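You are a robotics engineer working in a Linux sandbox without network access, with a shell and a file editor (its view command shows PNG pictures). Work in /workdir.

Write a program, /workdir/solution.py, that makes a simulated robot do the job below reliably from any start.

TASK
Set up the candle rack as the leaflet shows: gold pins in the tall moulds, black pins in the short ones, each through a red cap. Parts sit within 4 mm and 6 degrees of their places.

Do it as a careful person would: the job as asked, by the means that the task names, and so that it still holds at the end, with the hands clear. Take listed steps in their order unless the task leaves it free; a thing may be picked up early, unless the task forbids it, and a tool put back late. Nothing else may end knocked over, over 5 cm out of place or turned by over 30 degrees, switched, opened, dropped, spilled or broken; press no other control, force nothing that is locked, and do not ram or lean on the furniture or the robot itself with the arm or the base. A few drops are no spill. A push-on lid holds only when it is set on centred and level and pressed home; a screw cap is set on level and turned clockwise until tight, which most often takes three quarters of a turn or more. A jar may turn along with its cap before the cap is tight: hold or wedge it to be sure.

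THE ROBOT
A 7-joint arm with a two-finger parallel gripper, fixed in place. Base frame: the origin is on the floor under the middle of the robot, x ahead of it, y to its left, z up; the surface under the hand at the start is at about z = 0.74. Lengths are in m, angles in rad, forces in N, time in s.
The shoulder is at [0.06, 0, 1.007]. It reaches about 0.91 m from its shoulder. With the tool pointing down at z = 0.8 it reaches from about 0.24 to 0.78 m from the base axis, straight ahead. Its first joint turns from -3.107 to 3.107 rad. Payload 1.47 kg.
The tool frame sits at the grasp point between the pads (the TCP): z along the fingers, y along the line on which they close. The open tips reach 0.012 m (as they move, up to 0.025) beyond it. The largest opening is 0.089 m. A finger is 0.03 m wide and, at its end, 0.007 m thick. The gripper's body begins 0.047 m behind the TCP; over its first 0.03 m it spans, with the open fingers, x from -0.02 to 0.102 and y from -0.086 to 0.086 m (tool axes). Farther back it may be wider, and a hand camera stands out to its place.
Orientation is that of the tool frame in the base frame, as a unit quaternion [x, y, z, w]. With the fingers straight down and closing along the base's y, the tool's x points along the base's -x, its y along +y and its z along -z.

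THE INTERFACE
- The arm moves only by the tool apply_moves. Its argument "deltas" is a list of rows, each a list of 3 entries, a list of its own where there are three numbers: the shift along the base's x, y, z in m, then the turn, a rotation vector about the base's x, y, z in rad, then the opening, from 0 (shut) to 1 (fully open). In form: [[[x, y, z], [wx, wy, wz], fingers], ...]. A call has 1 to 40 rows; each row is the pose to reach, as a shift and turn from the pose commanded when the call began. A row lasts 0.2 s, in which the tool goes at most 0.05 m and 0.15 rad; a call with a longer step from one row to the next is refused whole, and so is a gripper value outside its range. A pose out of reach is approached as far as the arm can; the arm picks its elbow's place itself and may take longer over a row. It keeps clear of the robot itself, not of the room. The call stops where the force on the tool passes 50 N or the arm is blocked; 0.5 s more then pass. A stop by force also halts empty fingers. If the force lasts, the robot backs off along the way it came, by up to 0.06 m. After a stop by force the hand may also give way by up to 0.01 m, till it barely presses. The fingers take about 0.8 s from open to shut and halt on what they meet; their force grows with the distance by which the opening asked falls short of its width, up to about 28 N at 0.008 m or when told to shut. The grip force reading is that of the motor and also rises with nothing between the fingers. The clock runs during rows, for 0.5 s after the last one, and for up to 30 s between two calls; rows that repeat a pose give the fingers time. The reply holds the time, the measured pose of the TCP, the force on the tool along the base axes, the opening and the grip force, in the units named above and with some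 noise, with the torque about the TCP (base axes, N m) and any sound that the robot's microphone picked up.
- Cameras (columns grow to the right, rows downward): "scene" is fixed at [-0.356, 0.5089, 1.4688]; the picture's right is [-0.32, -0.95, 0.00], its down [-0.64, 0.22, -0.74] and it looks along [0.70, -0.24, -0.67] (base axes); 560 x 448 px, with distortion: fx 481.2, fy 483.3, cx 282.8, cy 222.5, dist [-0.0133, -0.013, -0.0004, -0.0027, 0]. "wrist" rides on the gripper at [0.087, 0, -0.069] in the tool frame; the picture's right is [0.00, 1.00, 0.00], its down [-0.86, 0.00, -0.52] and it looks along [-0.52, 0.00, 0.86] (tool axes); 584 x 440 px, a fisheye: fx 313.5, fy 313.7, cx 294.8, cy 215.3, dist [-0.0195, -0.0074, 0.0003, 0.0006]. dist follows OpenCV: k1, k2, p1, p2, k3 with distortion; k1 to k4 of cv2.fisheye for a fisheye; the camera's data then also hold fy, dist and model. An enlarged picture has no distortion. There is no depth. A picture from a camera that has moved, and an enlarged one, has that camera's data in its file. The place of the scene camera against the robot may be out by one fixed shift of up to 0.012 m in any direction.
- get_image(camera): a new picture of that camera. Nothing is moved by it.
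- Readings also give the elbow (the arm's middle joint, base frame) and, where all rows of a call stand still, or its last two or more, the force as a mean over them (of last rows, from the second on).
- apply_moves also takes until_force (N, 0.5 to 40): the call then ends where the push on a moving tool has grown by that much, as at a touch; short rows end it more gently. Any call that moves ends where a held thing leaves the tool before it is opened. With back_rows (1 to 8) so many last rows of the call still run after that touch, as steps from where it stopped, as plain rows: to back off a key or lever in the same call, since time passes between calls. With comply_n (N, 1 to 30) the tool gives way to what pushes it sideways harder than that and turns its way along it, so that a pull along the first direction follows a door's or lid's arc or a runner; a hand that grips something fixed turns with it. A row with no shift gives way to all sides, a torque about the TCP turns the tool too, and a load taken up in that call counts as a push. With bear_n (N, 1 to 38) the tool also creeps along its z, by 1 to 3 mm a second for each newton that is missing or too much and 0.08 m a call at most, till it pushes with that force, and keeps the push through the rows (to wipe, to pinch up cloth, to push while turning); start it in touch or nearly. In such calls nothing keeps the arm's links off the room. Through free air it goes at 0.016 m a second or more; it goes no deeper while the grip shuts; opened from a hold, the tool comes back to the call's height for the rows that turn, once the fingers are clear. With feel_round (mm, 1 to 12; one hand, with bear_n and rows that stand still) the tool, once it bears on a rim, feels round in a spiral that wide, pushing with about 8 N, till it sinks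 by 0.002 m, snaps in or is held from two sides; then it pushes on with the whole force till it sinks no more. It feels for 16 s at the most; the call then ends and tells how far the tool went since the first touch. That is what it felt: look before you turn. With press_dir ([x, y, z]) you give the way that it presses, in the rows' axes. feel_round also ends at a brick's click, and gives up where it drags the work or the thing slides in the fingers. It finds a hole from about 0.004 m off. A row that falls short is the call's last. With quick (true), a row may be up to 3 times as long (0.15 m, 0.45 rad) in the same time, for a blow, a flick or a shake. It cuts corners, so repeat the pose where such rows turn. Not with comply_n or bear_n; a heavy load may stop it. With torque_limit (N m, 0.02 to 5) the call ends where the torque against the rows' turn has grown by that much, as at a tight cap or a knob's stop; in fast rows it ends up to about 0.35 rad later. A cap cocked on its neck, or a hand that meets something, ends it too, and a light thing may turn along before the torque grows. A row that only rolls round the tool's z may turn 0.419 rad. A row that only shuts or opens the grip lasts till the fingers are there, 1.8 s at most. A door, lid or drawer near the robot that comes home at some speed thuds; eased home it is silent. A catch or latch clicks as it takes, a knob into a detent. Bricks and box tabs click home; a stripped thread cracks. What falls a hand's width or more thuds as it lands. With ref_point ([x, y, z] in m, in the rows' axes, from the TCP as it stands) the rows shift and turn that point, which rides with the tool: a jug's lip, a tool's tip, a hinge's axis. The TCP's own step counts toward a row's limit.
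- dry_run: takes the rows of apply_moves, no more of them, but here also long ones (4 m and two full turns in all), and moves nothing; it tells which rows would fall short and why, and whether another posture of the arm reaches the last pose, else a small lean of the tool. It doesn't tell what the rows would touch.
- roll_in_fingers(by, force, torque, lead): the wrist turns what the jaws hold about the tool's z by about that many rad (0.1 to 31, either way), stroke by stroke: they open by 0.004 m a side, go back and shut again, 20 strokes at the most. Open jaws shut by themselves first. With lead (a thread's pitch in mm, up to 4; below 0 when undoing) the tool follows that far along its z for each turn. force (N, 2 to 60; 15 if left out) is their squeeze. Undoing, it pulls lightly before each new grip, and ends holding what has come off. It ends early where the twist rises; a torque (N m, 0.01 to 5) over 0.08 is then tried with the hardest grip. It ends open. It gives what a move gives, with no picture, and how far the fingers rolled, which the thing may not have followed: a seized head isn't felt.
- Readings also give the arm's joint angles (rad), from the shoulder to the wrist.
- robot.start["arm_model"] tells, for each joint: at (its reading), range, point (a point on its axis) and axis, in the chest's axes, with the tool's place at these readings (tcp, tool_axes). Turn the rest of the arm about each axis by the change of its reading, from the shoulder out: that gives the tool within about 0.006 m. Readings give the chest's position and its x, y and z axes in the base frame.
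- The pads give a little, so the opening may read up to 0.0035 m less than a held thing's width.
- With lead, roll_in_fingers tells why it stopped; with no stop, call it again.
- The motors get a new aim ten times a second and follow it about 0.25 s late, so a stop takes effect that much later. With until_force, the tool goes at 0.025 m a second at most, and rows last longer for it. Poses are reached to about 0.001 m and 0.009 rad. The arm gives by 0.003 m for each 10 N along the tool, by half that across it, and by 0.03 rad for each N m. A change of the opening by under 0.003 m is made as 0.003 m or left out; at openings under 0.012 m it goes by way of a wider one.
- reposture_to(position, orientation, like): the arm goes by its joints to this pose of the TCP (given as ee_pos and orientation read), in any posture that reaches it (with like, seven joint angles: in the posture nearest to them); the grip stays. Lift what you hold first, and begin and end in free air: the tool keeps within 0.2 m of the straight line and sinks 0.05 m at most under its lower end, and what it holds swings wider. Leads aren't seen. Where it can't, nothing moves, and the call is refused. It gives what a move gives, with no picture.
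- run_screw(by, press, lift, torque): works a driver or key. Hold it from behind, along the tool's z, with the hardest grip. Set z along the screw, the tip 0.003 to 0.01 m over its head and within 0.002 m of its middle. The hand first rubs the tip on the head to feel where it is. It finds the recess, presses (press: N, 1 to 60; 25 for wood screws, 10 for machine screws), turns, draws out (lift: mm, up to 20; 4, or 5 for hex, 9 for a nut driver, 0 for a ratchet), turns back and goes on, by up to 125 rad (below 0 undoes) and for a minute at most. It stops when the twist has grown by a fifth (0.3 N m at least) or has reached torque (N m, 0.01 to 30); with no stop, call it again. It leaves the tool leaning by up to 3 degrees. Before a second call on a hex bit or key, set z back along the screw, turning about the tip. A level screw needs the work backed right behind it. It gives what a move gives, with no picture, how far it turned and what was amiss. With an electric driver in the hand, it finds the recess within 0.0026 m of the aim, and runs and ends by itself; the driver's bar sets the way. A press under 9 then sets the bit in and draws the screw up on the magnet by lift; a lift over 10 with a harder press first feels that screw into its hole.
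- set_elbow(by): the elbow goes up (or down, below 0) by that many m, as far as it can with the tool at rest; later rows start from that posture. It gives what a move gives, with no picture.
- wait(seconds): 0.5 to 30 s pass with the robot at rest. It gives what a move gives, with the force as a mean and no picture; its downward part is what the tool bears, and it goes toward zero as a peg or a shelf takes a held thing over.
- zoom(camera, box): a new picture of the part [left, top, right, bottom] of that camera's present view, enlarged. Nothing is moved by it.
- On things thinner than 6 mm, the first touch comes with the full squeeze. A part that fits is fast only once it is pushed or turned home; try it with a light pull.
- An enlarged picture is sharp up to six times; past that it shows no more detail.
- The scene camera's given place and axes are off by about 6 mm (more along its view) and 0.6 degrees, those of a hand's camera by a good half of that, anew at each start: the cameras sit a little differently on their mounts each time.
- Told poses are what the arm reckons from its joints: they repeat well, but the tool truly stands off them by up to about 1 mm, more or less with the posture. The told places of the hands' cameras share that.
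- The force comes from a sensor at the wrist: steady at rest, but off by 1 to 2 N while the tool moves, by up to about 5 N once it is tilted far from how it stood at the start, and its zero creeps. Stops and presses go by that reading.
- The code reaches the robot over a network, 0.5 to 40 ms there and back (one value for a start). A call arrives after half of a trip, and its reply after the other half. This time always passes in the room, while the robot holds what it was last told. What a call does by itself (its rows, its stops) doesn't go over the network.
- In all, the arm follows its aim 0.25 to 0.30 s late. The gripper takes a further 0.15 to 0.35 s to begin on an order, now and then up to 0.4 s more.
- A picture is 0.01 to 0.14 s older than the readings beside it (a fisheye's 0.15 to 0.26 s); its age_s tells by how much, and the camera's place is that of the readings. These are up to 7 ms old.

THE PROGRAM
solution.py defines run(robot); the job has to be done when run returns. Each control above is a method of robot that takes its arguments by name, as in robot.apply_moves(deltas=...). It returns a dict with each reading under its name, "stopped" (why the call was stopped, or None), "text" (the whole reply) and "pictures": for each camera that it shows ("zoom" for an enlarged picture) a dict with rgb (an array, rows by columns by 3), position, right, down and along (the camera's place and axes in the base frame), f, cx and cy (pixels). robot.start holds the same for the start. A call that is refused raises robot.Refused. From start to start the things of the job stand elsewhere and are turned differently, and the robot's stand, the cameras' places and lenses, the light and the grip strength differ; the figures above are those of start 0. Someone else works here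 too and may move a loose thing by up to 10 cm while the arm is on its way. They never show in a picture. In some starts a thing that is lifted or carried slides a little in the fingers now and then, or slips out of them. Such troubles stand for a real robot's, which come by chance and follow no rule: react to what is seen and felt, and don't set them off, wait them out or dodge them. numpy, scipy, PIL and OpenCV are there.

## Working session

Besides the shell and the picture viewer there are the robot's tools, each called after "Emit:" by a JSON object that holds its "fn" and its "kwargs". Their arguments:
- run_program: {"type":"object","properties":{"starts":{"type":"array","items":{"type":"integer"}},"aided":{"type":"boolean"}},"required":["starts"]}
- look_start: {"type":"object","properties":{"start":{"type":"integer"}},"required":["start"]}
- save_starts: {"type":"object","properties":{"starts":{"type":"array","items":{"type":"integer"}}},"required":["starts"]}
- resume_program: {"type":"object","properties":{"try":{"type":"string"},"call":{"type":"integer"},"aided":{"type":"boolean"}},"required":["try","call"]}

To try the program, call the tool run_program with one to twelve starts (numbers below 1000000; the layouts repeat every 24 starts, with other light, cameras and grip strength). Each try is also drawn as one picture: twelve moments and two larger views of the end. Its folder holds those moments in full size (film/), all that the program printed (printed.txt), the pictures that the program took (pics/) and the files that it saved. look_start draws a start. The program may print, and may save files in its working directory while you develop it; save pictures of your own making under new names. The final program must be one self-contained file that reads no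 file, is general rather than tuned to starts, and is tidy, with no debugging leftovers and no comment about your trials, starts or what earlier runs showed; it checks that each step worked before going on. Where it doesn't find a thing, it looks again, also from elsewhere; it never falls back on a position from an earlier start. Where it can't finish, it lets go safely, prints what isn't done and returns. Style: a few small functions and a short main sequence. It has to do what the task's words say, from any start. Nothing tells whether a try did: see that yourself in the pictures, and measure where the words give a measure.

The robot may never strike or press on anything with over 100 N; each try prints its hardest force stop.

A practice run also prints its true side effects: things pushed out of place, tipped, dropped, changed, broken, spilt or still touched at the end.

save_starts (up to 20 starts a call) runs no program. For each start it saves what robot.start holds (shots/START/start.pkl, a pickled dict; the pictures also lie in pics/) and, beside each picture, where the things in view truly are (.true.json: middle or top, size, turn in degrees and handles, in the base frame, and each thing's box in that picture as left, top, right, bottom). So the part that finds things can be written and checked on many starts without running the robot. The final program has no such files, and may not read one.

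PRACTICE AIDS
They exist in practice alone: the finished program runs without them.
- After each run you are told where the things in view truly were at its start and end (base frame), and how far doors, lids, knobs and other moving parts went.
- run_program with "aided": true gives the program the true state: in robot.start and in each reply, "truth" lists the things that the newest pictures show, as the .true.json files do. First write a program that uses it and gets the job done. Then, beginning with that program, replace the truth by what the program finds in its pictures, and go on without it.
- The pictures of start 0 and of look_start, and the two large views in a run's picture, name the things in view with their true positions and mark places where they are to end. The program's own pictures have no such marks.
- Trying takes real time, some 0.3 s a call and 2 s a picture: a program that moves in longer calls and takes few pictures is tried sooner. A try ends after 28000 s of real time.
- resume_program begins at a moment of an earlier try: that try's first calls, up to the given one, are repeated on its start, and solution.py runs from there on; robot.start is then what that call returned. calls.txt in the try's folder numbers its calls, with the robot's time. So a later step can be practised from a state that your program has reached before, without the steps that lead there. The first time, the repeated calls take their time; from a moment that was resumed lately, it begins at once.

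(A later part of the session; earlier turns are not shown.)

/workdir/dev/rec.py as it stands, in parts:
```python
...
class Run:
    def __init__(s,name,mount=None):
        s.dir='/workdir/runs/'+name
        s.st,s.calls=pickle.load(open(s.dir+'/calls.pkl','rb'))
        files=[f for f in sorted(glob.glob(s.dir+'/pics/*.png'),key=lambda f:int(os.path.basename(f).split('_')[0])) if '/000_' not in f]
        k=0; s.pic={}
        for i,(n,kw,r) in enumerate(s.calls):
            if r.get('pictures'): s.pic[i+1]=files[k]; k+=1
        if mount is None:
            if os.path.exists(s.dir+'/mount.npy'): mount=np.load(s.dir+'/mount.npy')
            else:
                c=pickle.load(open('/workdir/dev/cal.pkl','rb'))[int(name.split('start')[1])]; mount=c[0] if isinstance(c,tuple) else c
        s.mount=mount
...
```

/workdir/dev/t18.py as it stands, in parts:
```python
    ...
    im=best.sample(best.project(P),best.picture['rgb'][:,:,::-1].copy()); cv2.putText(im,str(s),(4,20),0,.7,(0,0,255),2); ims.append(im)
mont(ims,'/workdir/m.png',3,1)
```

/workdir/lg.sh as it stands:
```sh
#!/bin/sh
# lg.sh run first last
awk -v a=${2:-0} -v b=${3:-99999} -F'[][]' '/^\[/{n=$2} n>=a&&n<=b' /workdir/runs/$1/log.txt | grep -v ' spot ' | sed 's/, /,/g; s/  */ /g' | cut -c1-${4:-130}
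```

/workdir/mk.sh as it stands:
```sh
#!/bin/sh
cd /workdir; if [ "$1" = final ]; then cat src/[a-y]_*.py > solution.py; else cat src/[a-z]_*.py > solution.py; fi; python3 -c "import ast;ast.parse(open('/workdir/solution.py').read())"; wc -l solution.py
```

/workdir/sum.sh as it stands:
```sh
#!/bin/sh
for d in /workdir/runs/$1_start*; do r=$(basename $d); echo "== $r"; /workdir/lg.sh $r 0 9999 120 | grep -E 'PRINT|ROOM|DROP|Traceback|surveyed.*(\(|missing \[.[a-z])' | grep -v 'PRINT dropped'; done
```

Emit:
{"fn": "run_program", "kwargs": {"starts": [96,97,98,99,100,101,102,103,104,105,106,107]}}

```text
start 96: the program ran to its end; ended at 973 s after 415 calls; force stops 0; side effects: none; picture: runs/027_start96/film.png
truly, at the start (base frame, m): candle rack middle [0.506, 0.293, 0.775], turned -45.0 degrees; hole plate middle [0.356, 0.171, 0.758], turned -31.0 degrees; tall candle mould middle [0.205, 0.489, 0.795], turned -135.0 degrees; long wick pin middle [0.663, 0.207, 0.805], turned -157.0 degrees; centring cap middle [0.114, 0.483, 0.746], turned -147.0 degrees; tall candle mould middle [0.65, 0.384, 0.795], turned -141.0 degrees; long wick pin middle [0.697, 0.322, 0.805], turned 81.0 degrees; centring cap middle [0.157, 0.637, 0.746], turned -41.0 degrees; tall candle mould middle [0.328, 0.486, 0.795], turned -162.0 degrees; long wick pin middle [0.668, -0.034, 0.805], turned -139.0 degrees; centring cap middle [0.244, 0.326, 0.746], turned -32.0 degrees; short candle mould middle [0.505, 0.492, 0.776], turned -160.0 degrees; short wick pin middle [0.531, 0.029, 0.786], turned -147.0 degrees; centring cap middle [0.585, -0.113, 0.746], turned 111.0 degrees; short candle mould middle [0.438, 0.529, 0.776], turned -65.0 degrees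; short wick pin middle [0.494, -0.04, 0.786], turned -10.0 degrees
truly, at the end (base frame, m): candle rack middle [0.506, 0.293, 0.775], turned -45.0 degrees; hole plate middle [0.506, 0.294, 0.799], turned -45.0 degrees; tall candle mould middle [0.48, 0.372, 0.82], turned -165.0 degrees; long wick pin middle [0.531, 0.321, 0.834], turned -142.0 degrees; centring cap middle [0.531, 0.32, 0.872], turned 108.0 degrees; tall candle mould middle [0.585, 0.267, 0.82], turned -171.0 degrees; long wick pin middle [0.584, 0.268, 0.834], turned 81.0 degrees; centring cap middle [0.48, 0.269, 0.834], turned -116.0 degrees; tall candle mould middle [0.531, 0.32, 0.82], turned 138.0 degrees; long wick pin middle [0.48, 0.373, 0.834], turned -95.0 degrees; centring cap middle [0.479, 0.373, 0.872], turned -92.0 degrees; short candle mould middle [0.533, 0.216, 0.801], turned -178.0 degrees; short wick pin middle [0.48, 0.269, 0.815], turned -117.0 degrees; centring cap middle [0.585, 0.268, 0.872], turned 111.0 degrees; short candle mould middle [0.479, 0.268, 0.801], turned -51.0 degrees; centring cap middle [0.533, 0.216, 0.834], turned -43.0 degrees
1 said; last ['[164] the short mould is not where it was'] calls 415 real 687

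start 97: the program ran to its end; ended at 1054 s after 438 calls; force stops 0; side effects: none; picture: runs/027_start97/film.png
truly, at the start (base frame, m): candle rack middle [0.579, 0.32, 0.775], turned 140.0 degrees; hole plate middle [0.379, 0.171, 0.758], turned -44.0 degrees; tall candle mould middle [0.407, 0.458, 0.795], turned -113.0 degrees; long wick pin middle [0.506, 0.028, 0.805], turned 79.0 degrees; centring cap middle [0.042, 0.48, 0.746], turned -72.0 degrees; tall candle mould middle [0.397, 0.62, 0.795], turned -113.0 degrees; long wick pin middle [0.738, 0.015, 0.805], turned -103.0 degrees; centring cap middle [0.191, 0.418, 0.746], turned 125.0 degrees; tall candle mould middle [0.186, 0.574, 0.795], turned 98.0 degrees; long wick pin middle [0.757, 0.084, 0.805], turned 144.0 degrees; centring cap middle [0.134, 0.357, 0.746], turned -39.0 degrees; short candle mould middle [0.458, 0.54, 0.776], turned 29.0 degrees; short wick pin middle [0.516, 0.197, 0.786], turned -108.0 degrees; centring cap middle [0.63, -0.042, 0.746], turned -43.0 degrees; short candle mould middle [0.245, 0.632, 0.776], turned 83.0 degrees; short wick pin middle [0.817, -0.068, 0.786], turned 129.0 degrees
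truly, at the end (base frame, m): candle rack middle [0.579, 0.32, 0.775], turned 140.0 degrees; hole plate middle [0.579, 0.32, 0.799], turned -40.0 degrees; tall candle mould middle [0.546, 0.396, 0.82], turned -137.0 degrees; long wick pin middle [0.547, 0.396, 0.834], turned 114.0 degrees; centring cap middle [0.66, 0.301, 0.872], turned -173.0 degrees; tall candle mould middle [0.66, 0.301, 0.82], turned -166.0 degrees; long wick pin middle [0.603, 0.349, 0.834], turned -68.0 degrees; centring cap middle [0.603, 0.348, 0.872], turned 40.0 degrees; tall candle mould middle [0.603, 0.348, 0.82], turned 29.0 degrees; long wick pin middle [0.66, 0.301, 0.834], turned 163.0 degrees; centring cap middle [0.546, 0.396, 0.872], turned -110.0 degrees; short candle mould middle [0.613, 0.244, 0.801], turned -13.0 degrees; short wick pin middle [0.556, 0.293, 0.815], turned -111.0 degrees; centring cap middle [0.555, 0.293, 0.834], turned -34.0 degrees; short candle mould middle [0.555, 0.293, 0.801], turned 43.0 degrees; short wick pin middle [0.613, 0.245, 0.815], turned 149.0 degrees
2 said; last ['[258] the black pin slipped out of the fingers'] calls 438 real 725

start 98: the program ran to its end; ended at 1031 s after 433 calls; force stops 0; side effects: none; picture: runs/027_start98/film.png
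truly, at the start (base frame, m): candle rack middle [0.502, 0.353, 0.775], turned -46.0 degrees; hole plate middle [0.358, 0.231, 0.758], turned -52.0 degrees; tall candle mould middle [0.322, 0.664, 0.795], turned 7.0 degrees; long wick pin middle [0.623, 0.149, 0.805], turned 66.0 degrees; centring cap middle [0.206, 0.452, 0.746], turned -54.0 degrees; tall candle mould middle [0.345, 0.467, 0.795], turned -55.0 degrees; long wick pin middle [0.799, 0.159, 0.805], turned -21.0 degrees; centring cap middle [0.089, 0.669, 0.746], turned 58.0 degrees; tall candle mould middle [0.251, 0.389, 0.795], turned 150.0 degrees; long wick pin middle [0.824, 0.252, 0.805], turned -36.0 degrees; centring cap middle [0.137, 0.519, 0.746], turned 61.0 degrees; short candle mould middle [0.204, 0.577, 0.776], turned 124.0 degrees; short wick pin middle [0.594, 0.42, 0.786], turned -72.0 degrees; centring cap middle [0.803, 0.036, 0.746], turned 116.0 degrees; short candle mould middle [0.202, 0.694, 0.776], turned -163.0 degrees; short wick pin middle [0.727, 0.252, 0.786], turned 89.0 degrees
truly, at the end (base frame, m): candle rack middle [0.502, 0.353, 0.775], turned -46.0 degrees; hole plate middle [0.502, 0.353, 0.799], turned 134.0 degrees; tall candle mould middle [0.581, 0.325, 0.82], turned -73.0 degrees; long wick pin middle [0.478, 0.432, 0.834], turned 94.0 degrees; centring cap middle [0.528, 0.378, 0.872], turned -145.0 degrees; tall candle mould middle [0.529, 0.378, 0.82], turned -116.0 degrees; long wick pin middle [0.529, 0.378, 0.834], turned 7.0 degrees; centring cap middle [0.475, 0.326, 0.834], turned -33.0 degrees; tall candle mould middle [0.478, 0.432, 0.82], turned 134.0 degrees; long wick pin middle [0.582, 0.325, 0.834], turned -23.0 degrees; centring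 cap middle [0.581, 0.325, 0.872], turned -29.0 degrees; short candle mould middle [0.424, 0.38, 0.801], turned 94.0 degrees; short wick pin middle [0.476, 0.327, 0.815], turned -74.0 degrees; centring cap middle [0.528, 0.273, 0.834], turned 115.0 degrees; short candle mould middle [0.527, 0.274, 0.801], turned 151.0 degrees; short wick pin middle [0.528, 0.274, 0.815], turned 104.0 degrees
1 said; last ['[228] the gold pin slipped out of the fingers'] calls 433 real 717

start 99: the program ran to its end; ended at 948 s after 386 calls; force stops 0; side effects: none; picture: runs/027_start99/film.png
truly, at the start (base frame, m): candle rack middle [0.471, 0.018, 0.775], turned -99.0 degrees; hole plate middle [0.279, 0.072, 0.758], turned -85.0 degrees; tall candle mould middle [0.636, 0.29, 0.795], turned -172.0 degrees; long wick pin middle [0.463, -0.213, 0.805], turned 51.0 degrees; centring cap middle [0.282, 0.46, 0.746], turned 168.0 degrees; tall candle mould middle [0.535, 0.343, 0.795], turned 157.0 degrees; long wick pin middle [0.359, -0.259, 0.805], turned 143.0 degrees; centring cap middle [0.498, 0.248, 0.746], turned -94.0 degrees; tall candle mould middle [0.463, 0.469, 0.795], turned 112.0 degrees; long wick pin middle [0.555, -0.289, 0.805], turned 151.0 degrees; centring cap middle [0.37, 0.529, 0.746], turned -138.0 degrees; short candle mould middle [0.3, 0.357, 0.776], turned 148.0 degrees; short wick pin middle [0.583, -0.368, 0.786], turned -66.0 degrees; centring cap middle [0.254, -0.269, 0.746], turned -146.0 degrees; short candle mould middle [0.271, 0.538, 0.776], turned 25.0 degrees; short wick pin middle [0.275, -0.146, 0.786], turned -168.0 degrees
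truly, at the end (base frame, m): candle rack middle [0.471, 0.018, 0.775], turned -99.0 degrees; hole plate middle [0.472, 0.018, 0.799], turned -99.0 degrees; tall candle mould middle [0.497, -0.061, 0.82], turned -166.0 degrees; long wick pin middle [0.509, 0.012, 0.834], turned 87.0 degrees; centring cap middle [0.437, 0.024, 0.834], turned 143.0 degrees; tall candle mould middle [0.521, 0.085, 0.82], turned 133.0 degrees; long wick pin middle [0.521, 0.085, 0.834], turned -166.0 degrees; centring cap middle [0.448, 0.097, 0.834], turned -103.0 degrees; tall candle mould middle [0.509, 0.012, 0.82], turned 104.0 degrees; long wick pin middle [0.498, -0.061, 0.834], turned 173.0 degrees; centring cap middle [0.424, -0.049, 0.834], turned 108.0 degrees; short candle mould middle [0.436, 0.024, 0.801], turned 94.0 degrees; short wick pin middle [0.424, -0.05, 0.815], turned -45.0 degrees; centring cap middle [0.521, 0.085, 0.872], turned -50.0 degrees; short candle mould middle [0.424, -0.049, 0.801], turned -60.0 degrees; centring cap middle [0.497, -0.062, 0.872], turned 178.0 degrees
0 said; last [] calls 386 real 660

start 100: the program ran to its end; ended at 960 s after 387 calls; force stops 0; side effects: none; picture: runs/027_start100/film.png
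truly, at the start (base frame, m): candle rack middle [0.56, 0.045, 0.775], turned -93.0 degrees; hole plate middle [0.379, 0.075, 0.758], turned -92.0 degrees; tall candle mould middle [0.67, 0.271, 0.795], turned 25.0 degrees; long wick pin middle [0.687, -0.349, 0.805], turned 34.0 degrees; centring cap middle [0.362, 0.282, 0.746], turned 139.0 degrees; tall candle mould middle [0.694, 0.154, 0.795], turned 105.0 degrees; long wick pin middle [0.5, -0.234, 0.805], turned -55.0 degrees; centring cap middle [0.463, 0.249, 0.746], turned -179.0 degrees; tall candle mould middle [0.344, 0.526, 0.795], turned 142.0 degrees; long wick pin middle [0.331, -0.111, 0.805], turned -65.0 degrees; centring cap middle [0.374, 0.386, 0.746], turned 75.0 degrees; short candle mould middle [0.584, 0.256, 0.776], turned 136.0 degrees; short wick pin middle [0.704, -0.195, 0.786], turned 158.0 degrees; centring cap middle [0.326, -0.199, 0.746], turned 4.0 degrees; short candle mould middle [0.525, 0.436, 0.776], turned 154.0 degrees; short wick pin middle [0.6, -0.17, 0.786], turned -165.0 degrees
truly, at the end (base frame, m): candle rack middle [0.56, 0.045, 0.775], turned -93.0 degrees; hole plate middle [0.561, 0.045, 0.799], turned -93.0 degrees; tall candle mould middle [0.595, -0.031, 0.82], turned 37.0 degrees; long wick pin middle [0.596, -0.031, 0.834], turned 58.0 degrees; centring cap middle [0.595, -0.031, 0.872], turned 46.0 degrees; tall candle mould middle [0.598, 0.043, 0.82], turned 132.0 degrees; long wick pin middle [0.599, 0.043, 0.834], turned -14.0 degrees; centring cap middle [0.525, 0.048, 0.834], turned 162.0 degrees; tall candle mould middle [0.604, 0.117, 0.82], turned 91.0 degrees; long wick pin middle [0.604, 0.117, 0.834], turned -39.0 degrees; centring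 cap middle [0.521, -0.026, 0.834], turned -18.0 degrees; short candle mould middle [0.53, 0.122, 0.801], turned 118.0 degrees; short wick pin middle [0.522, -0.027, 0.815], turned 171.0 degrees; centring cap middle [0.604, 0.117, 0.872], turned 75.0 degrees; short candle mould middle [0.521, -0.027, 0.801], turned 100.0 degrees; short wick pin middle [0.526, 0.048, 0.815], turned -139.0 degrees
1 said; last ['[124] the short mould is not where it was'] calls 387 real 682

start 101: the program ran to its end; ended at 1082 s after 443 calls; force stops 0; side effects: none; picture: runs/027_start101/film.png
truly, at the start (base frame, m): candle rack middle [0.555, -0.221, 0.775], turned -119.0 degrees; hole plate middle [0.333, -0.208, 0.758], turned -92.0 degrees; tall candle mould middle [0.42, -0.025, 0.795], turned -163.0 degrees; long wick pin middle [0.39, -0.494, 0.805], turned -54.0 degrees; centring cap middle [0.612, 0.016, 0.746], turned 156.0 degrees; tall candle mould middle [0.451, 0.199, 0.795], turned 16.0 degrees; long wick pin middle [0.379, -0.408, 0.805], turned 32.0 degrees; centring cap middle [0.519, 0.029, 0.746], turned -19.0 degrees; tall candle mould middle [0.587, 0.193, 0.795], turned -71.0 degrees; long wick pin middle [0.544, -0.556, 0.805], turned -128.0 degrees; centring cap middle [0.293, 0.186, 0.746], turned 25.0 degrees; short candle mould middle [0.304, 0.045, 0.776], turned 139.0 degrees; short wick pin middle [0.365, -0.612, 0.786], turned 123.0 degrees; centring cap middle [0.444, -0.678, 0.746], turned 113.0 degrees; short candle mould middle [0.652, 0.105, 0.776], turned 64.0 degrees; short wick pin middle [0.633, -0.425, 0.786], turned -60.0 degrees
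truly, at the end (base frame, m): candle rack middle [0.555, -0.221, 0.775], turned -119.0 degrees; hole plate middle [0.555, -0.221, 0.799], turned 61.0 degrees; tall candle mould middle [0.622, -0.173, 0.82], turned -175.0 degrees; long wick pin middle [0.589, -0.239, 0.834], turned -23.0 degrees; centring cap middle [0.559, -0.138, 0.834], turned 158.0 degrees; tall candle mould middle [0.589, -0.239, 0.82], turned 5.0 degrees; long wick pin middle [0.622, -0.172, 0.834], turned 64.0 degrees; centring cap middle [0.589, -0.239, 0.872], turned 20.0 degrees; tall candle mould middle [0.553, -0.304, 0.82], turned -158.0 degrees; long wick pin middle [0.553, -0.304, 0.834], turned -112.0 degrees; centring cap middle [0.622, -0.173, 0.872], turned -3.0 degrees; short candle mould middle [0.558, -0.139, 0.801], turned 110.0 degrees; centring cap middle [0.488, -0.269, 0.834], turned 94.0 degrees; short candle mould middle [0.488, -0.269, 0.801], turned 5.0 degrees; short wick pin middle [0.524, -0.204, 0.815], turned -58.0 degrees; centring cap middle [0.523, -0.204, 0.834], turned -18.0 degrees
1 said; last ['[102] the tall mould slipped out of the fingers'] calls 443 real 736

start 102: the program ran to its end; ended at 1124 s after 461 calls; force stops 0; side effects: none; picture: runs/027_start102/film.png
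truly, at the start (base frame, m): candle rack middle [0.51, 0.018, 0.775], turned -90.0 degrees; hole plate middle [0.311, 0.005, 0.758], turned -90.0 degrees; tall candle mould middle [0.641, 0.146, 0.795], turned 80.0 degrees; long wick pin middle [0.559, -0.164, 0.805], turned 159.0 degrees; centring cap middle [0.454, 0.506, 0.746], turned 173.0 degrees; tall candle mould middle [0.464, 0.342, 0.795], turned -114.0 degrees; long wick pin middle [0.631, -0.064, 0.805], turned -72.0 degrees; centring cap middle [0.404, 0.208, 0.746], turned -86.0 degrees; tall candle mould middle [0.539, 0.46, 0.795], turned 11.0 degrees; long wick pin middle [0.4, -0.406, 0.805], turned 171.0 degrees; centring cap middle [0.312, 0.187, 0.746], turned -175.0 degrees; short candle mould middle [0.325, 0.283, 0.776], turned 69.0 degrees; short wick pin middle [0.522, -0.349, 0.786], turned -129.0 degrees; centring cap middle [0.398, -0.314, 0.746], turned -176.0 degrees; short candle mould middle [0.555, 0.359, 0.776], turned 76.0 degrees; short wick pin middle [0.337, -0.208, 0.786], turned 124.0 degrees
truly, at the end (base frame, m): candle rack middle [0.51, 0.018, 0.775], turned -90.0 degrees; hole plate middle [0.511, 0.018, 0.799], turned -90.0 degrees; tall candle mould middle [0.547, 0.018, 0.82], turned 107.0 degrees; long wick pin middle [0.548, 0.092, 0.834], turned -171.0 degrees; centring cap middle [0.473, -0.055, 0.834], turned -172.0 degrees; tall candle mould middle [0.548, 0.093, 0.82], turned -144.0 degrees; long wick pin middle [0.548, -0.057, 0.834], turned -73.0 degrees; centring cap middle [0.548, 0.019, 0.872], turned -85.0 degrees; tall candle mould middle [0.548, -0.057, 0.82], turned -79.0 degrees; long wick pin middle [0.547, 0.019, 0.834], turned -144.0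 degrees; centring cap middle [0.548, 0.093, 0.872], turned -160.0 degrees; short candle mould middle [0.474, 0.093, 0.801], turned 39.0 degrees; short wick pin middle [0.474, -0.055, 0.815], turned -114.0 degrees; centring cap middle [0.475, 0.093, 0.834], turned -99.0 degrees; short candle mould middle [0.473, -0.055, 0.801], turned 46.0 degrees; short wick pin middle [0.474, 0.093, 0.815], turned 169.0 degrees
1 said; last ['[370] the cap slipped out of the fingers'] calls 461 real 756

start 103: the program ran to its end; ended at 971 s after 396 calls; force stops 0; side effects: none; picture: runs/027_start103/film.png
truly, at the start (base frame, m): candle rack middle [0.581, 0.012, 0.775], turned 88.0 degrees; hole plate middle [0.381, -0.04, 0.758], turned -90.0 degrees; tall candle mould middle [0.497, 0.187, 0.795], turned -74.0 degrees; long wick pin middle [0.588, -0.447, 0.805], turned -19.0 degrees; centring cap middle [0.402, 0.237, 0.746], turned -122.0 degrees; tall candle mould middle [0.401, 0.146, 0.795], turned -167.0 degrees; long wick pin middle [0.411, -0.227, 0.805], turned -37.0 degrees; centring cap middle [0.541, 0.266, 0.746], turned 101.0 degrees; tall candle mould middle [0.613, 0.199, 0.795], turned -13.0 degrees; long wick pin middle [0.701, -0.155, 0.805], turned -28.0 degrees; centring cap middle [0.414, 0.34, 0.746], turned 175.0 degrees; short candle mould middle [0.608, 0.347, 0.776], turned 33.0 degrees; short wick pin middle [0.405, -0.526, 0.786], turned -133.0 degrees; centring cap middle [0.304, -0.236, 0.746], turned 129.0 degrees; short candle mould middle [0.515, 0.376, 0.776], turned 33.0 degrees; short wick pin middle [0.4, -0.308, 0.786], turned 55.0 degrees
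truly, at the end (base frame, m): candle rack middle [0.581, 0.012, 0.775], turned 88.0 degrees; hole plate middle [0.582, 0.012, 0.799], turned 88.0 degrees; tall candle mould middle [0.62, 0.011, 0.82], turned -61.0 degrees; long wick pin middle [0.617, -0.064, 0.834], turned 24.0 degrees; centring cap middle [0.62, 0.011, 0.872], turned -95.0 degrees; tall candle mould middle [0.622, 0.084, 0.82], turned 176.0 degrees; long wick pin middle [0.622, 0.084, 0.834], turned 7.0 degrees; centring cap middle [0.546, 0.013, 0.834], turned 114.0 degrees; tall candle mould middle [0.617, -0.064, 0.82], turned -76.0 degrees; long wick pin middle [0.62, 0.011, 0.834], turned -15.0 degrees; centring cap middle [0.617, -0.064, 0.872], turned 68.0 degrees; short candle mould middle [0.546, 0.013, 0.801], turned 1.0 degrees; short wick pin middle [0.544, -0.061, 0.815], turned -76.0 degrees; centring cap middle [0.621, 0.084, 0.872], turned -144.0 degrees; short candle mould middle [0.549, 0.088, 0.801], turned 1.0 degrees; short wick pin middle [0.549, 0.088, 0.815], turned 113.0 degrees
1 said; last ['[258] the cap is not where it was'] calls 396 real 717

start 104: the program ran to its end; ended at 954 s after 386 calls; force stops 0; side effects: none; picture: runs/027_start104/film.png
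truly, at the start (base frame, m): candle rack middle [0.506, 0.293, 0.775], turned -45.0 degrees; hole plate middle [0.429, 0.144, 0.758], turned -44.0 degrees; tall candle mould middle [0.267, 0.402, 0.795], turned 145.0 degrees; long wick pin middle [0.618, 0.129, 0.805], turned -55.0 degrees; centring cap middle [0.176, 0.65, 0.746], turned 11.0 degrees; tall candle mould middle [0.383, 0.563, 0.795], turned 82.0 degrees; long wick pin middle [0.754, 0.177, 0.805], turned 90.0 degrees; centring cap middle [0.127, 0.369, 0.746], turned -134.0 degrees; tall candle mould middle [0.237, 0.31, 0.795], turned 79.0 degrees; long wick pin middle [0.739, -0.002, 0.805], turned -30.0 degrees; centring cap middle [0.106, 0.483, 0.746], turned 127.0 degrees; short candle mould middle [0.351, 0.388, 0.776], turned 130.0 degrees; short wick pin middle [0.714, -0.089, 0.786], turned 132.0 degrees; centring cap middle [0.577, 0.41, 0.746], turned 49.0 degrees; short candle mould middle [-0.004, 0.42, 0.776], turned -69.0 degrees; short wick pin middle [0.579, -0.102, 0.786], turned 93.0 degrees
truly, at the end (base frame, m): candle rack middle [0.506, 0.293, 0.775], turned -45.0 degrees; hole plate middle [0.506, 0.294, 0.799], turned -45.0 degrees; tall candle mould middle [0.533, 0.32, 0.82], turned 85.0 degrees; long wick pin middle [0.481, 0.373, 0.834], turned -26.0 degrees; centring cap middle [0.533, 0.216, 0.834], turned -64.0 degrees; tall candle mould middle [0.584, 0.268, 0.82], turned 22.0 degrees; long wick pin middle [0.584, 0.267, 0.834], turned 104.0 degrees; centring cap middle [0.48, 0.373, 0.872], turned 151.0 degrees; tall candle mould middle [0.48, 0.373, 0.82], turned 64.0 degrees; long wick pin middle [0.534, 0.32, 0.834], turned 0.0 degrees; centring cap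 middle [0.534, 0.32, 0.872], turned 22.0 degrees; short candle mould middle [0.481, 0.268, 0.801], turned 40.0 degrees; short wick pin middle [0.481, 0.268, 0.815], turned 177.0 degrees; centring cap middle [0.481, 0.269, 0.834], turned 4.0 degrees; short candle mould middle [0.428, 0.321, 0.801], turned -129.0 degrees; centring cap middle [0.584, 0.268, 0.872], turned 44.0 degrees
0 said; last [] calls 386 real 681

start 105: the program ran to its end; ended at 934 s after 387 calls; force stops 0; side effects: none; picture: runs/027_start105/film.png
truly, at the start (base frame, m): candle rack middle [0.456, -0.139, 0.775], turned -92.0 degrees; hole plate middle [0.279, -0.086, 0.758], turned -94.0 degrees; tall candle mould middle [0.606, 0.134, 0.795], turned 118.0 degrees; long wick pin middle [0.214, -0.378, 0.805], turned 16.0 degrees; centring cap middle [0.386, 0.117, 0.746], turned 160.0 degrees; tall candle mould middle [0.474, 0.165, 0.795], turned 46.0 degrees; long wick pin middle [0.435, -0.546, 0.805], turned 5.0 degrees; centring cap middle [0.361, 0.343, 0.746], turned -174.0 degrees; tall candle mould middle [0.526, 0.247, 0.795], turned -27.0 degrees; long wick pin middle [0.43, -0.377, 0.805], turned 3.0 degrees; centring cap middle [0.257, 0.23, 0.746], turned 39.0 degrees; short candle mould middle [0.224, 0.347, 0.776], turned -65.0 degrees; short wick pin middle [0.448, -0.432, 0.786], turned -96.0 degrees; centring cap middle [0.323, -0.322, 0.746], turned -141.0 degrees; short candle mould middle [0.501, 0.077, 0.776], turned 55.0 degrees; short wick pin middle [0.26, -0.62, 0.786], turned 164.0 degrees
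truly, at the end (base frame, m): candle rack middle [0.456, -0.139, 0.775], turned -92.0 degrees; hole plate middle [0.456, -0.14, 0.799], turned -92.0 degrees; tall candle mould middle [0.491, -0.216, 0.82], turned 55.0 degrees; long wick pin middle [0.497, -0.067, 0.834], turned 90.0 degrees; centring cap middle [0.494, -0.141, 0.872], turned 82.0 degrees; tall candle mould middle [0.496, -0.067, 0.82], turned 29.0 degrees; long wick pin middle [0.491, -0.217, 0.834], turned 33.0 degrees; centring cap middle [0.422, -0.064, 0.834], turned 108.0 degrees; tall candle mould middle [0.494, -0.141, 0.82], turned -103.0 degrees; long wick pin middle [0.494, -0.141, 0.834], turned 32.0 degrees; centring cap middle [0.497, -0.067, 0.872], turned -62.0 degrees; short candle mould middle [0.42, -0.138, 0.801], turned -142.0 degrees; short wick pin middle [0.423, -0.064, 0.815], turned -68.0 degrees; centring cap middle [0.491, -0.216, 0.872], turned -113.0 degrees; short candle mould middle [0.418, -0.213, 0.801], turned 7.0 degrees; short wick pin middle [0.418, -0.214, 0.815], turned -153.0 degrees
0 said; last [] calls 387 real 677

start 106: the program ran to its end; ended at 1023 s after 419 calls; force stops 0; side effects: none; picture: runs/027_start106/film.png
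truly, at the start (base frame, m): candle rack middle [0.515, 0.334, 0.775], turned -46.0 degrees; hole plate middle [0.383, 0.194, 0.758], turned -36.0 degrees; tall candle mould middle [0.11, 0.329, 0.795], turned 179.0 degrees; long wick pin middle [0.7, 0.208, 0.805], turned 0.0 degrees; centring cap middle [0.255, 0.5, 0.746], turned 85.0 degrees; tall candle mould middle [0.021, 0.442, 0.795], turned -176.0 degrees; long wick pin middle [0.581, 0.109, 0.805], turned 10.0 degrees; centring cap middle [0.352, 0.466, 0.746], turned 36.0 degrees; tall candle mould middle [0.182, 0.374, 0.795], turned 117.0 degrees; long wick pin middle [0.707, -0.019, 0.805], turned 156.0 degrees; centring cap middle [0.208, 0.6, 0.746], turned 104.0 degrees; short candle mould middle [0.2, 0.27, 0.776], turned -56.0 degrees; short wick pin middle [0.673, -0.106, 0.786], turned -44.0 degrees; centring cap middle [0.742, -0.138, 0.746], turned -33.0 degrees; short candle mould middle [0.297, 0.375, 0.776], turned 124.0 degrees; short wick pin middle [0.839, -0.021, 0.786], turned -112.0 degrees
truly, at the end (base frame, m): candle rack middle [0.515, 0.334, 0.775], turned -46.0 degrees; hole plate middle [0.516, 0.334, 0.799], turned -46.0 degrees; tall candle mould middle [0.491, 0.413, 0.82], turned 148.0 degrees; long wick pin middle [0.595, 0.306, 0.834], turned 13.0 degrees; centring cap middle [0.491, 0.413, 0.872], turned 9.0 degrees; tall candle mould middle [0.594, 0.306, 0.82], turned 93.0 degrees; long wick pin middle [0.491, 0.414, 0.834], turned 39.0 degrees; centring cap middle [0.544, 0.359, 0.872], turned -70.0 degrees; tall candle mould middle [0.543, 0.359, 0.82], turned 41.0 degrees; long wick pin middle [0.544, 0.359, 0.834], turned -160.0 degrees; centring cap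 middle [0.594, 0.306, 0.872], turned 13.0 degrees; short candle mould middle [0.438, 0.362, 0.801], turned -72.0 degrees; short wick pin middle [0.49, 0.309, 0.815], turned -1.0 degrees; centring cap middle [0.49, 0.309, 0.834], turned -18.0 degrees; short candle mould middle [0.49, 0.308, 0.801], turned 93.0 degrees; short wick pin middle [0.541, 0.256, 0.815], turned -83.0 degrees
0 said; last [] calls 419 real 702

start 107: the program ran to its end; ended at 966 s after 409 calls; force stops 0; side effects: none; picture: runs/027_start107/film.png
truly, at the start (base frame, m): candle rack middle [0.503, 0.361, 0.775], turned -62.0 degrees; hole plate middle [0.317, 0.238, 0.758], turned -47.0 degrees; tall candle mould middle [0.385, 0.552, 0.795], turned -134.0 degrees; long wick pin middle [0.612, -0.044, 0.805], turned -52.0 degrees; centring cap middle [0.295, 0.462, 0.746], turned 95.0 degrees; tall candle mould middle [0.242, 0.404, 0.795], turned 39.0 degrees; long wick pin middle [0.683, 0.025, 0.805], turned -127.0 degrees; centring cap middle [-0.012, 0.551, 0.746], turned 131.0 degrees; tall candle mould middle [0.107, 0.413, 0.795], turned 166.0 degrees; long wick pin middle [0.705, 0.105, 0.805], turned -122.0 degrees; centring cap middle [0.268, 0.623, 0.746], turned -79.0 degrees; short candle mould middle [0.218, 0.523, 0.776], turned -42.0 degrees; short wick pin middle [0.5, -0.028, 0.786], turned -180.0 degrees; centring cap middle [0.721, -0.047, 0.746], turned 145.0 degrees; short candle mould middle [0.145, 0.343, 0.776], turned 168.0 degrees; short wick pin middle [0.518, 0.125, 0.786], turned 119.0 degrees
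truly, at the end (base frame, m): candle rack middle [0.503, 0.361, 0.775], turned -62.0 degrees; hole plate middle [0.503, 0.361, 0.799], turned 119.0 degrees; tall candle mould middle [0.572, 0.314, 0.82], turned -120.0 degrees; long wick pin middle [0.501, 0.443, 0.834], turned -8.0 degrees; centring cap middle [0.5, 0.443, 0.872], turned 109.0 degrees; tall candle mould middle [0.536, 0.378, 0.82], turned 53.0 degrees; long wick pin middle [0.535, 0.378, 0.834], turned -84.0 degrees; centring cap middle [0.536, 0.378, 0.872], turned 129.0 degrees; tall candle mould middle [0.5, 0.443, 0.82], turned 122.0 degrees; long wick pin middle [0.572, 0.314, 0.834], turned -109.0 degrees; centring cap middle [0.472, 0.343, 0.834], turned -81.0 degrees; short candle mould middle [0.471, 0.343, 0.801], turned -77.0 degrees; centring cap middle [0.507, 0.278, 0.834], turned 129.0 degrees; short candle mould middle [0.435, 0.407, 0.801], turned 141.0 degrees; short wick pin middle [0.471, 0.343, 0.815], turned 147.0 degrees; centring cap middle [0.572, 0.313, 0.872], turned -168.0 degrees
0 said; last [] calls 409 real 697
```

```bash
cd /workdir; ./sum.sh 027 | cut -c1-140; for s in 96 97 98 99 100 101 102 103 104 105 106 107; do echo -n "$s: seated checks "; grep -c "fit is_seated" runs/027_start$s/log.txt; done; cat > dev/ends.py <<'E'
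import sys,glob,cv2,numpy as np
run=sys.argv[1]
ds=sorted(glob.glob(f'/workdir/runs/{run}_start*'),key=lambda d:int(d.split('start')[-1]))
ims=[]
for d in ds:
    f=sorted(glob.glob(d+'/pics/*.png'),key=lambda f:int(f.split('/')[-1].split('_')[0]))
    im=cv2.imread(sorted(glob.glob(d+'/film/*.png'))[-1])
    b,g,r=[im[...,k].astype(int) for k in range(3)]
    red=np.uint8((r>1.9*g)&(r>1.9*b)&(r>90))
    dens=cv2.GaussianBlur(red.astype(np.float32),(0,0),18)
    y,x=np.unravel_index(dens.argmax(),dens.shape)
    h=60; x=int(np.clip(x,h,im.shape[1]-h)); y=int(np.clip(y+10,h,im.shape[0]-h))
    c=cv2.resize(im[y-h:y+h,x-h:x+h],(360,360),interpolation=cv2.INTER_CUBIC)
    cv2.putText(c,d.split('start')[-1],(6,24),0,0.8,(0,255,255),2); ims.append(c)
while len(ims)%4: ims.append(np.zeros_like(ims[0]))
cv2.imwrite('/workdir/m.png',np.vstack([np.hstack(ims[k:k+4]) for k in range(0,len(ims),4)]))
E
python3 dev/ends.py 027
```

```text
== 027_start100
[124] PRINT the short mould is not where it was
== 027_start101
[102] PRINT the tall mould slipped out of the fingers
== 027_start102
[370] PRINT the cap slipped out of the fingers
== 027_start103
[258] PRINT the cap is not where it was
== 027_start104
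== 027_start105
== 027_start106
== 027_start107
== 027_start96
[164] PRINT the short mould is not where it was
== 027_start97
[93] PRINT the tall mould slipped out of the fingers
[258] PRINT the black pin slipped out of the fingers
== 027_start98
[228] PRINT the gold pin slipped out of the fingers
== 027_start99
96: seated checks 19
97: seated checks 19
98: seated checks 19
99: seated checks 19
100: seated checks 19
101: seated checks 19
102: seated checks 19
103: seated checks 19
104: seated checks 19
105: seated checks 19
106: seated checks 19
107: seated checks 19
```

View /workdir/m.png

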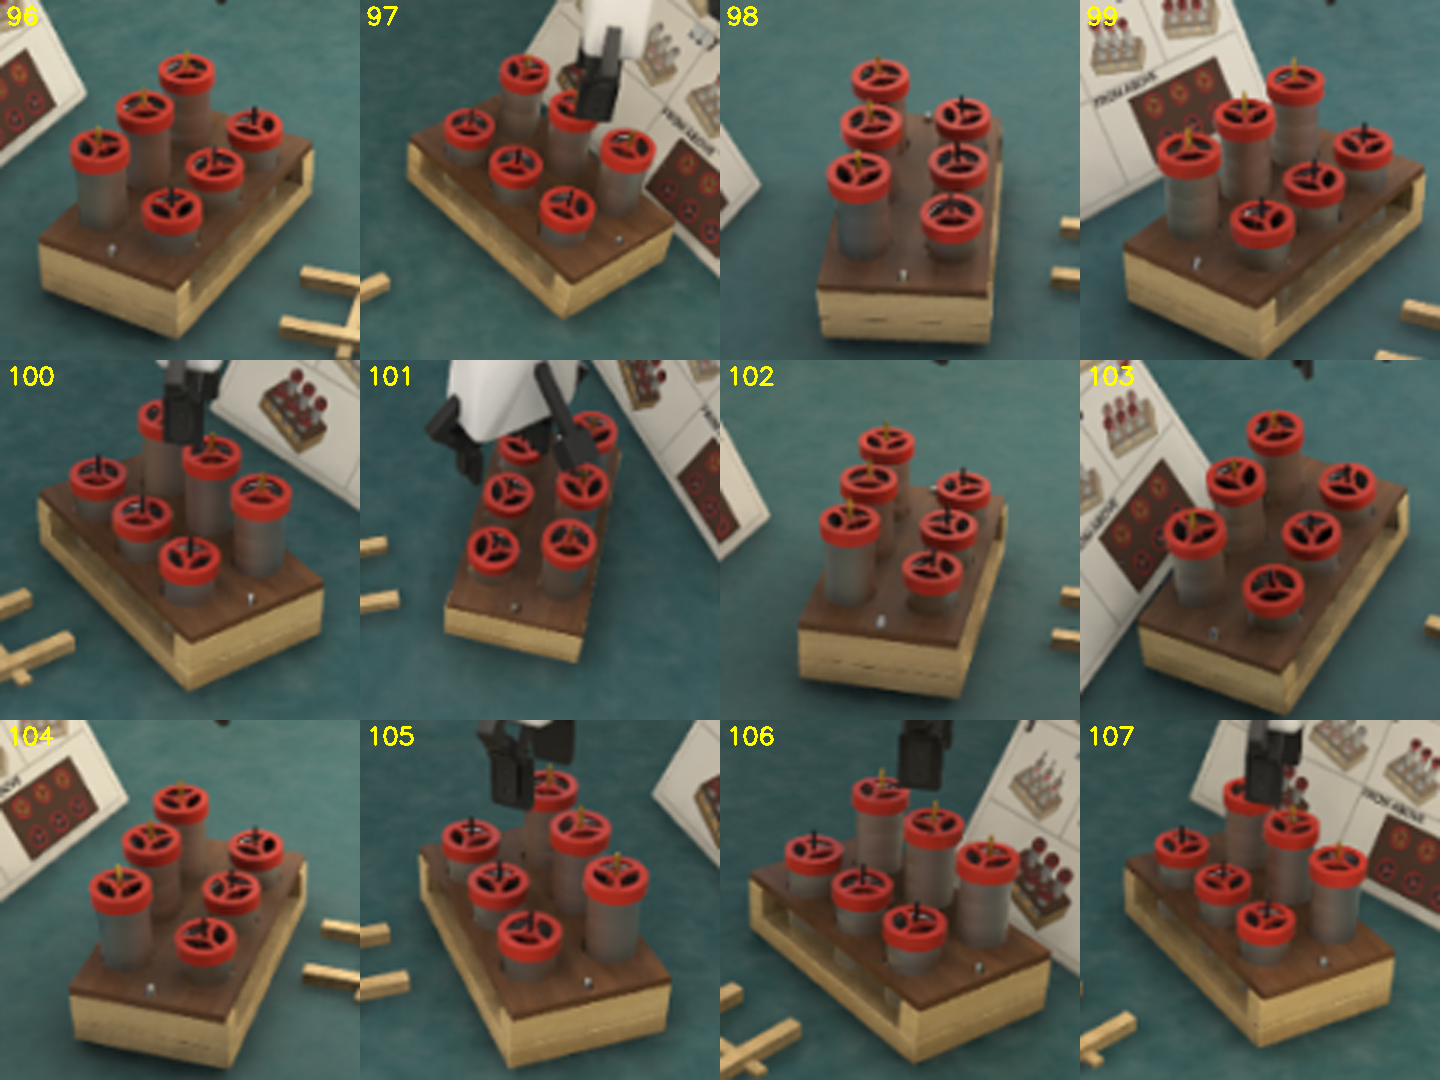

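```bash
cd /workdir; cp -r src old/src_027; ./mk.sh final; grep -n "open(\|pickle\|np.save\|np.load\|truth\|DEVELOP\|import " solution.py; md5sum solution.py; tail -32 solution.py
```

```text
1273 solution.py
6:import contextlib
7:import itertools
9:import cv2
10:import numpy as np
11:from scipy.ndimage import maximum_filter
12:from scipy.spatial.transform import Rotation
645:    def open(self, opening):
850:            self.arm.open(FULL_OPENING)
870:            self.arm.open(FULL_OPENING)
1103:    arm.open(arm.width + 1.6 * HANDLING[part.kind][1])
1189:    arm.open(arm.width + 0.012)
02c61ce3e7e6964f8ed87de4d368a57a  solution.py
    rack = bench.built[0]
    plate = install(bench, 'plate', rack, pose(54 * MM * UP))
    holes = inverse(plate.T) @ facing(plate.T, yaw_of(rack.T))
    moulds = [install(bench, 'tall mould' if y > 0 else 'short mould', plate, holes @ pose(np.array([x, y, -30]) * MM))
              for x, y in HOLES]
    for mould in moulds:
        install(bench, 'gold pin' if mould.kind == 'tall mould' else 'black pin', mould, pose(4 * MM * UP))
    for mould in moulds:
        install(bench, 'cap', mould, pose((mould.shape.high[2] - 9 * MM) * UP))


def give_up(bench, trouble):
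    """Tells what is not done, and lets go safely."""
    left = {kind: count - sum(t.kind == kind for t in bench.built) for kind, count in COUNTS.items()}
    print(f'Stopped: {trouble}.')
    print('Not in place:', ', '.join(f'{n} x {kind}' for kind, n in left.items() if n) or 'nothing')
    for _ in range(3):
        with contextlib.suppress(Trouble):
            return clear_hand(bench)


def run(robot):
    bench = Bench(Arm(robot))
    try:
        bench.arm.unfold()
        views = bench.calibrate()
        bench.find_rack(views)
        bench.survey(views)
        assemble(bench)
        bench.arm.rise(0.1)
    except Trouble as trouble:
        give_up(bench, trouble)
```

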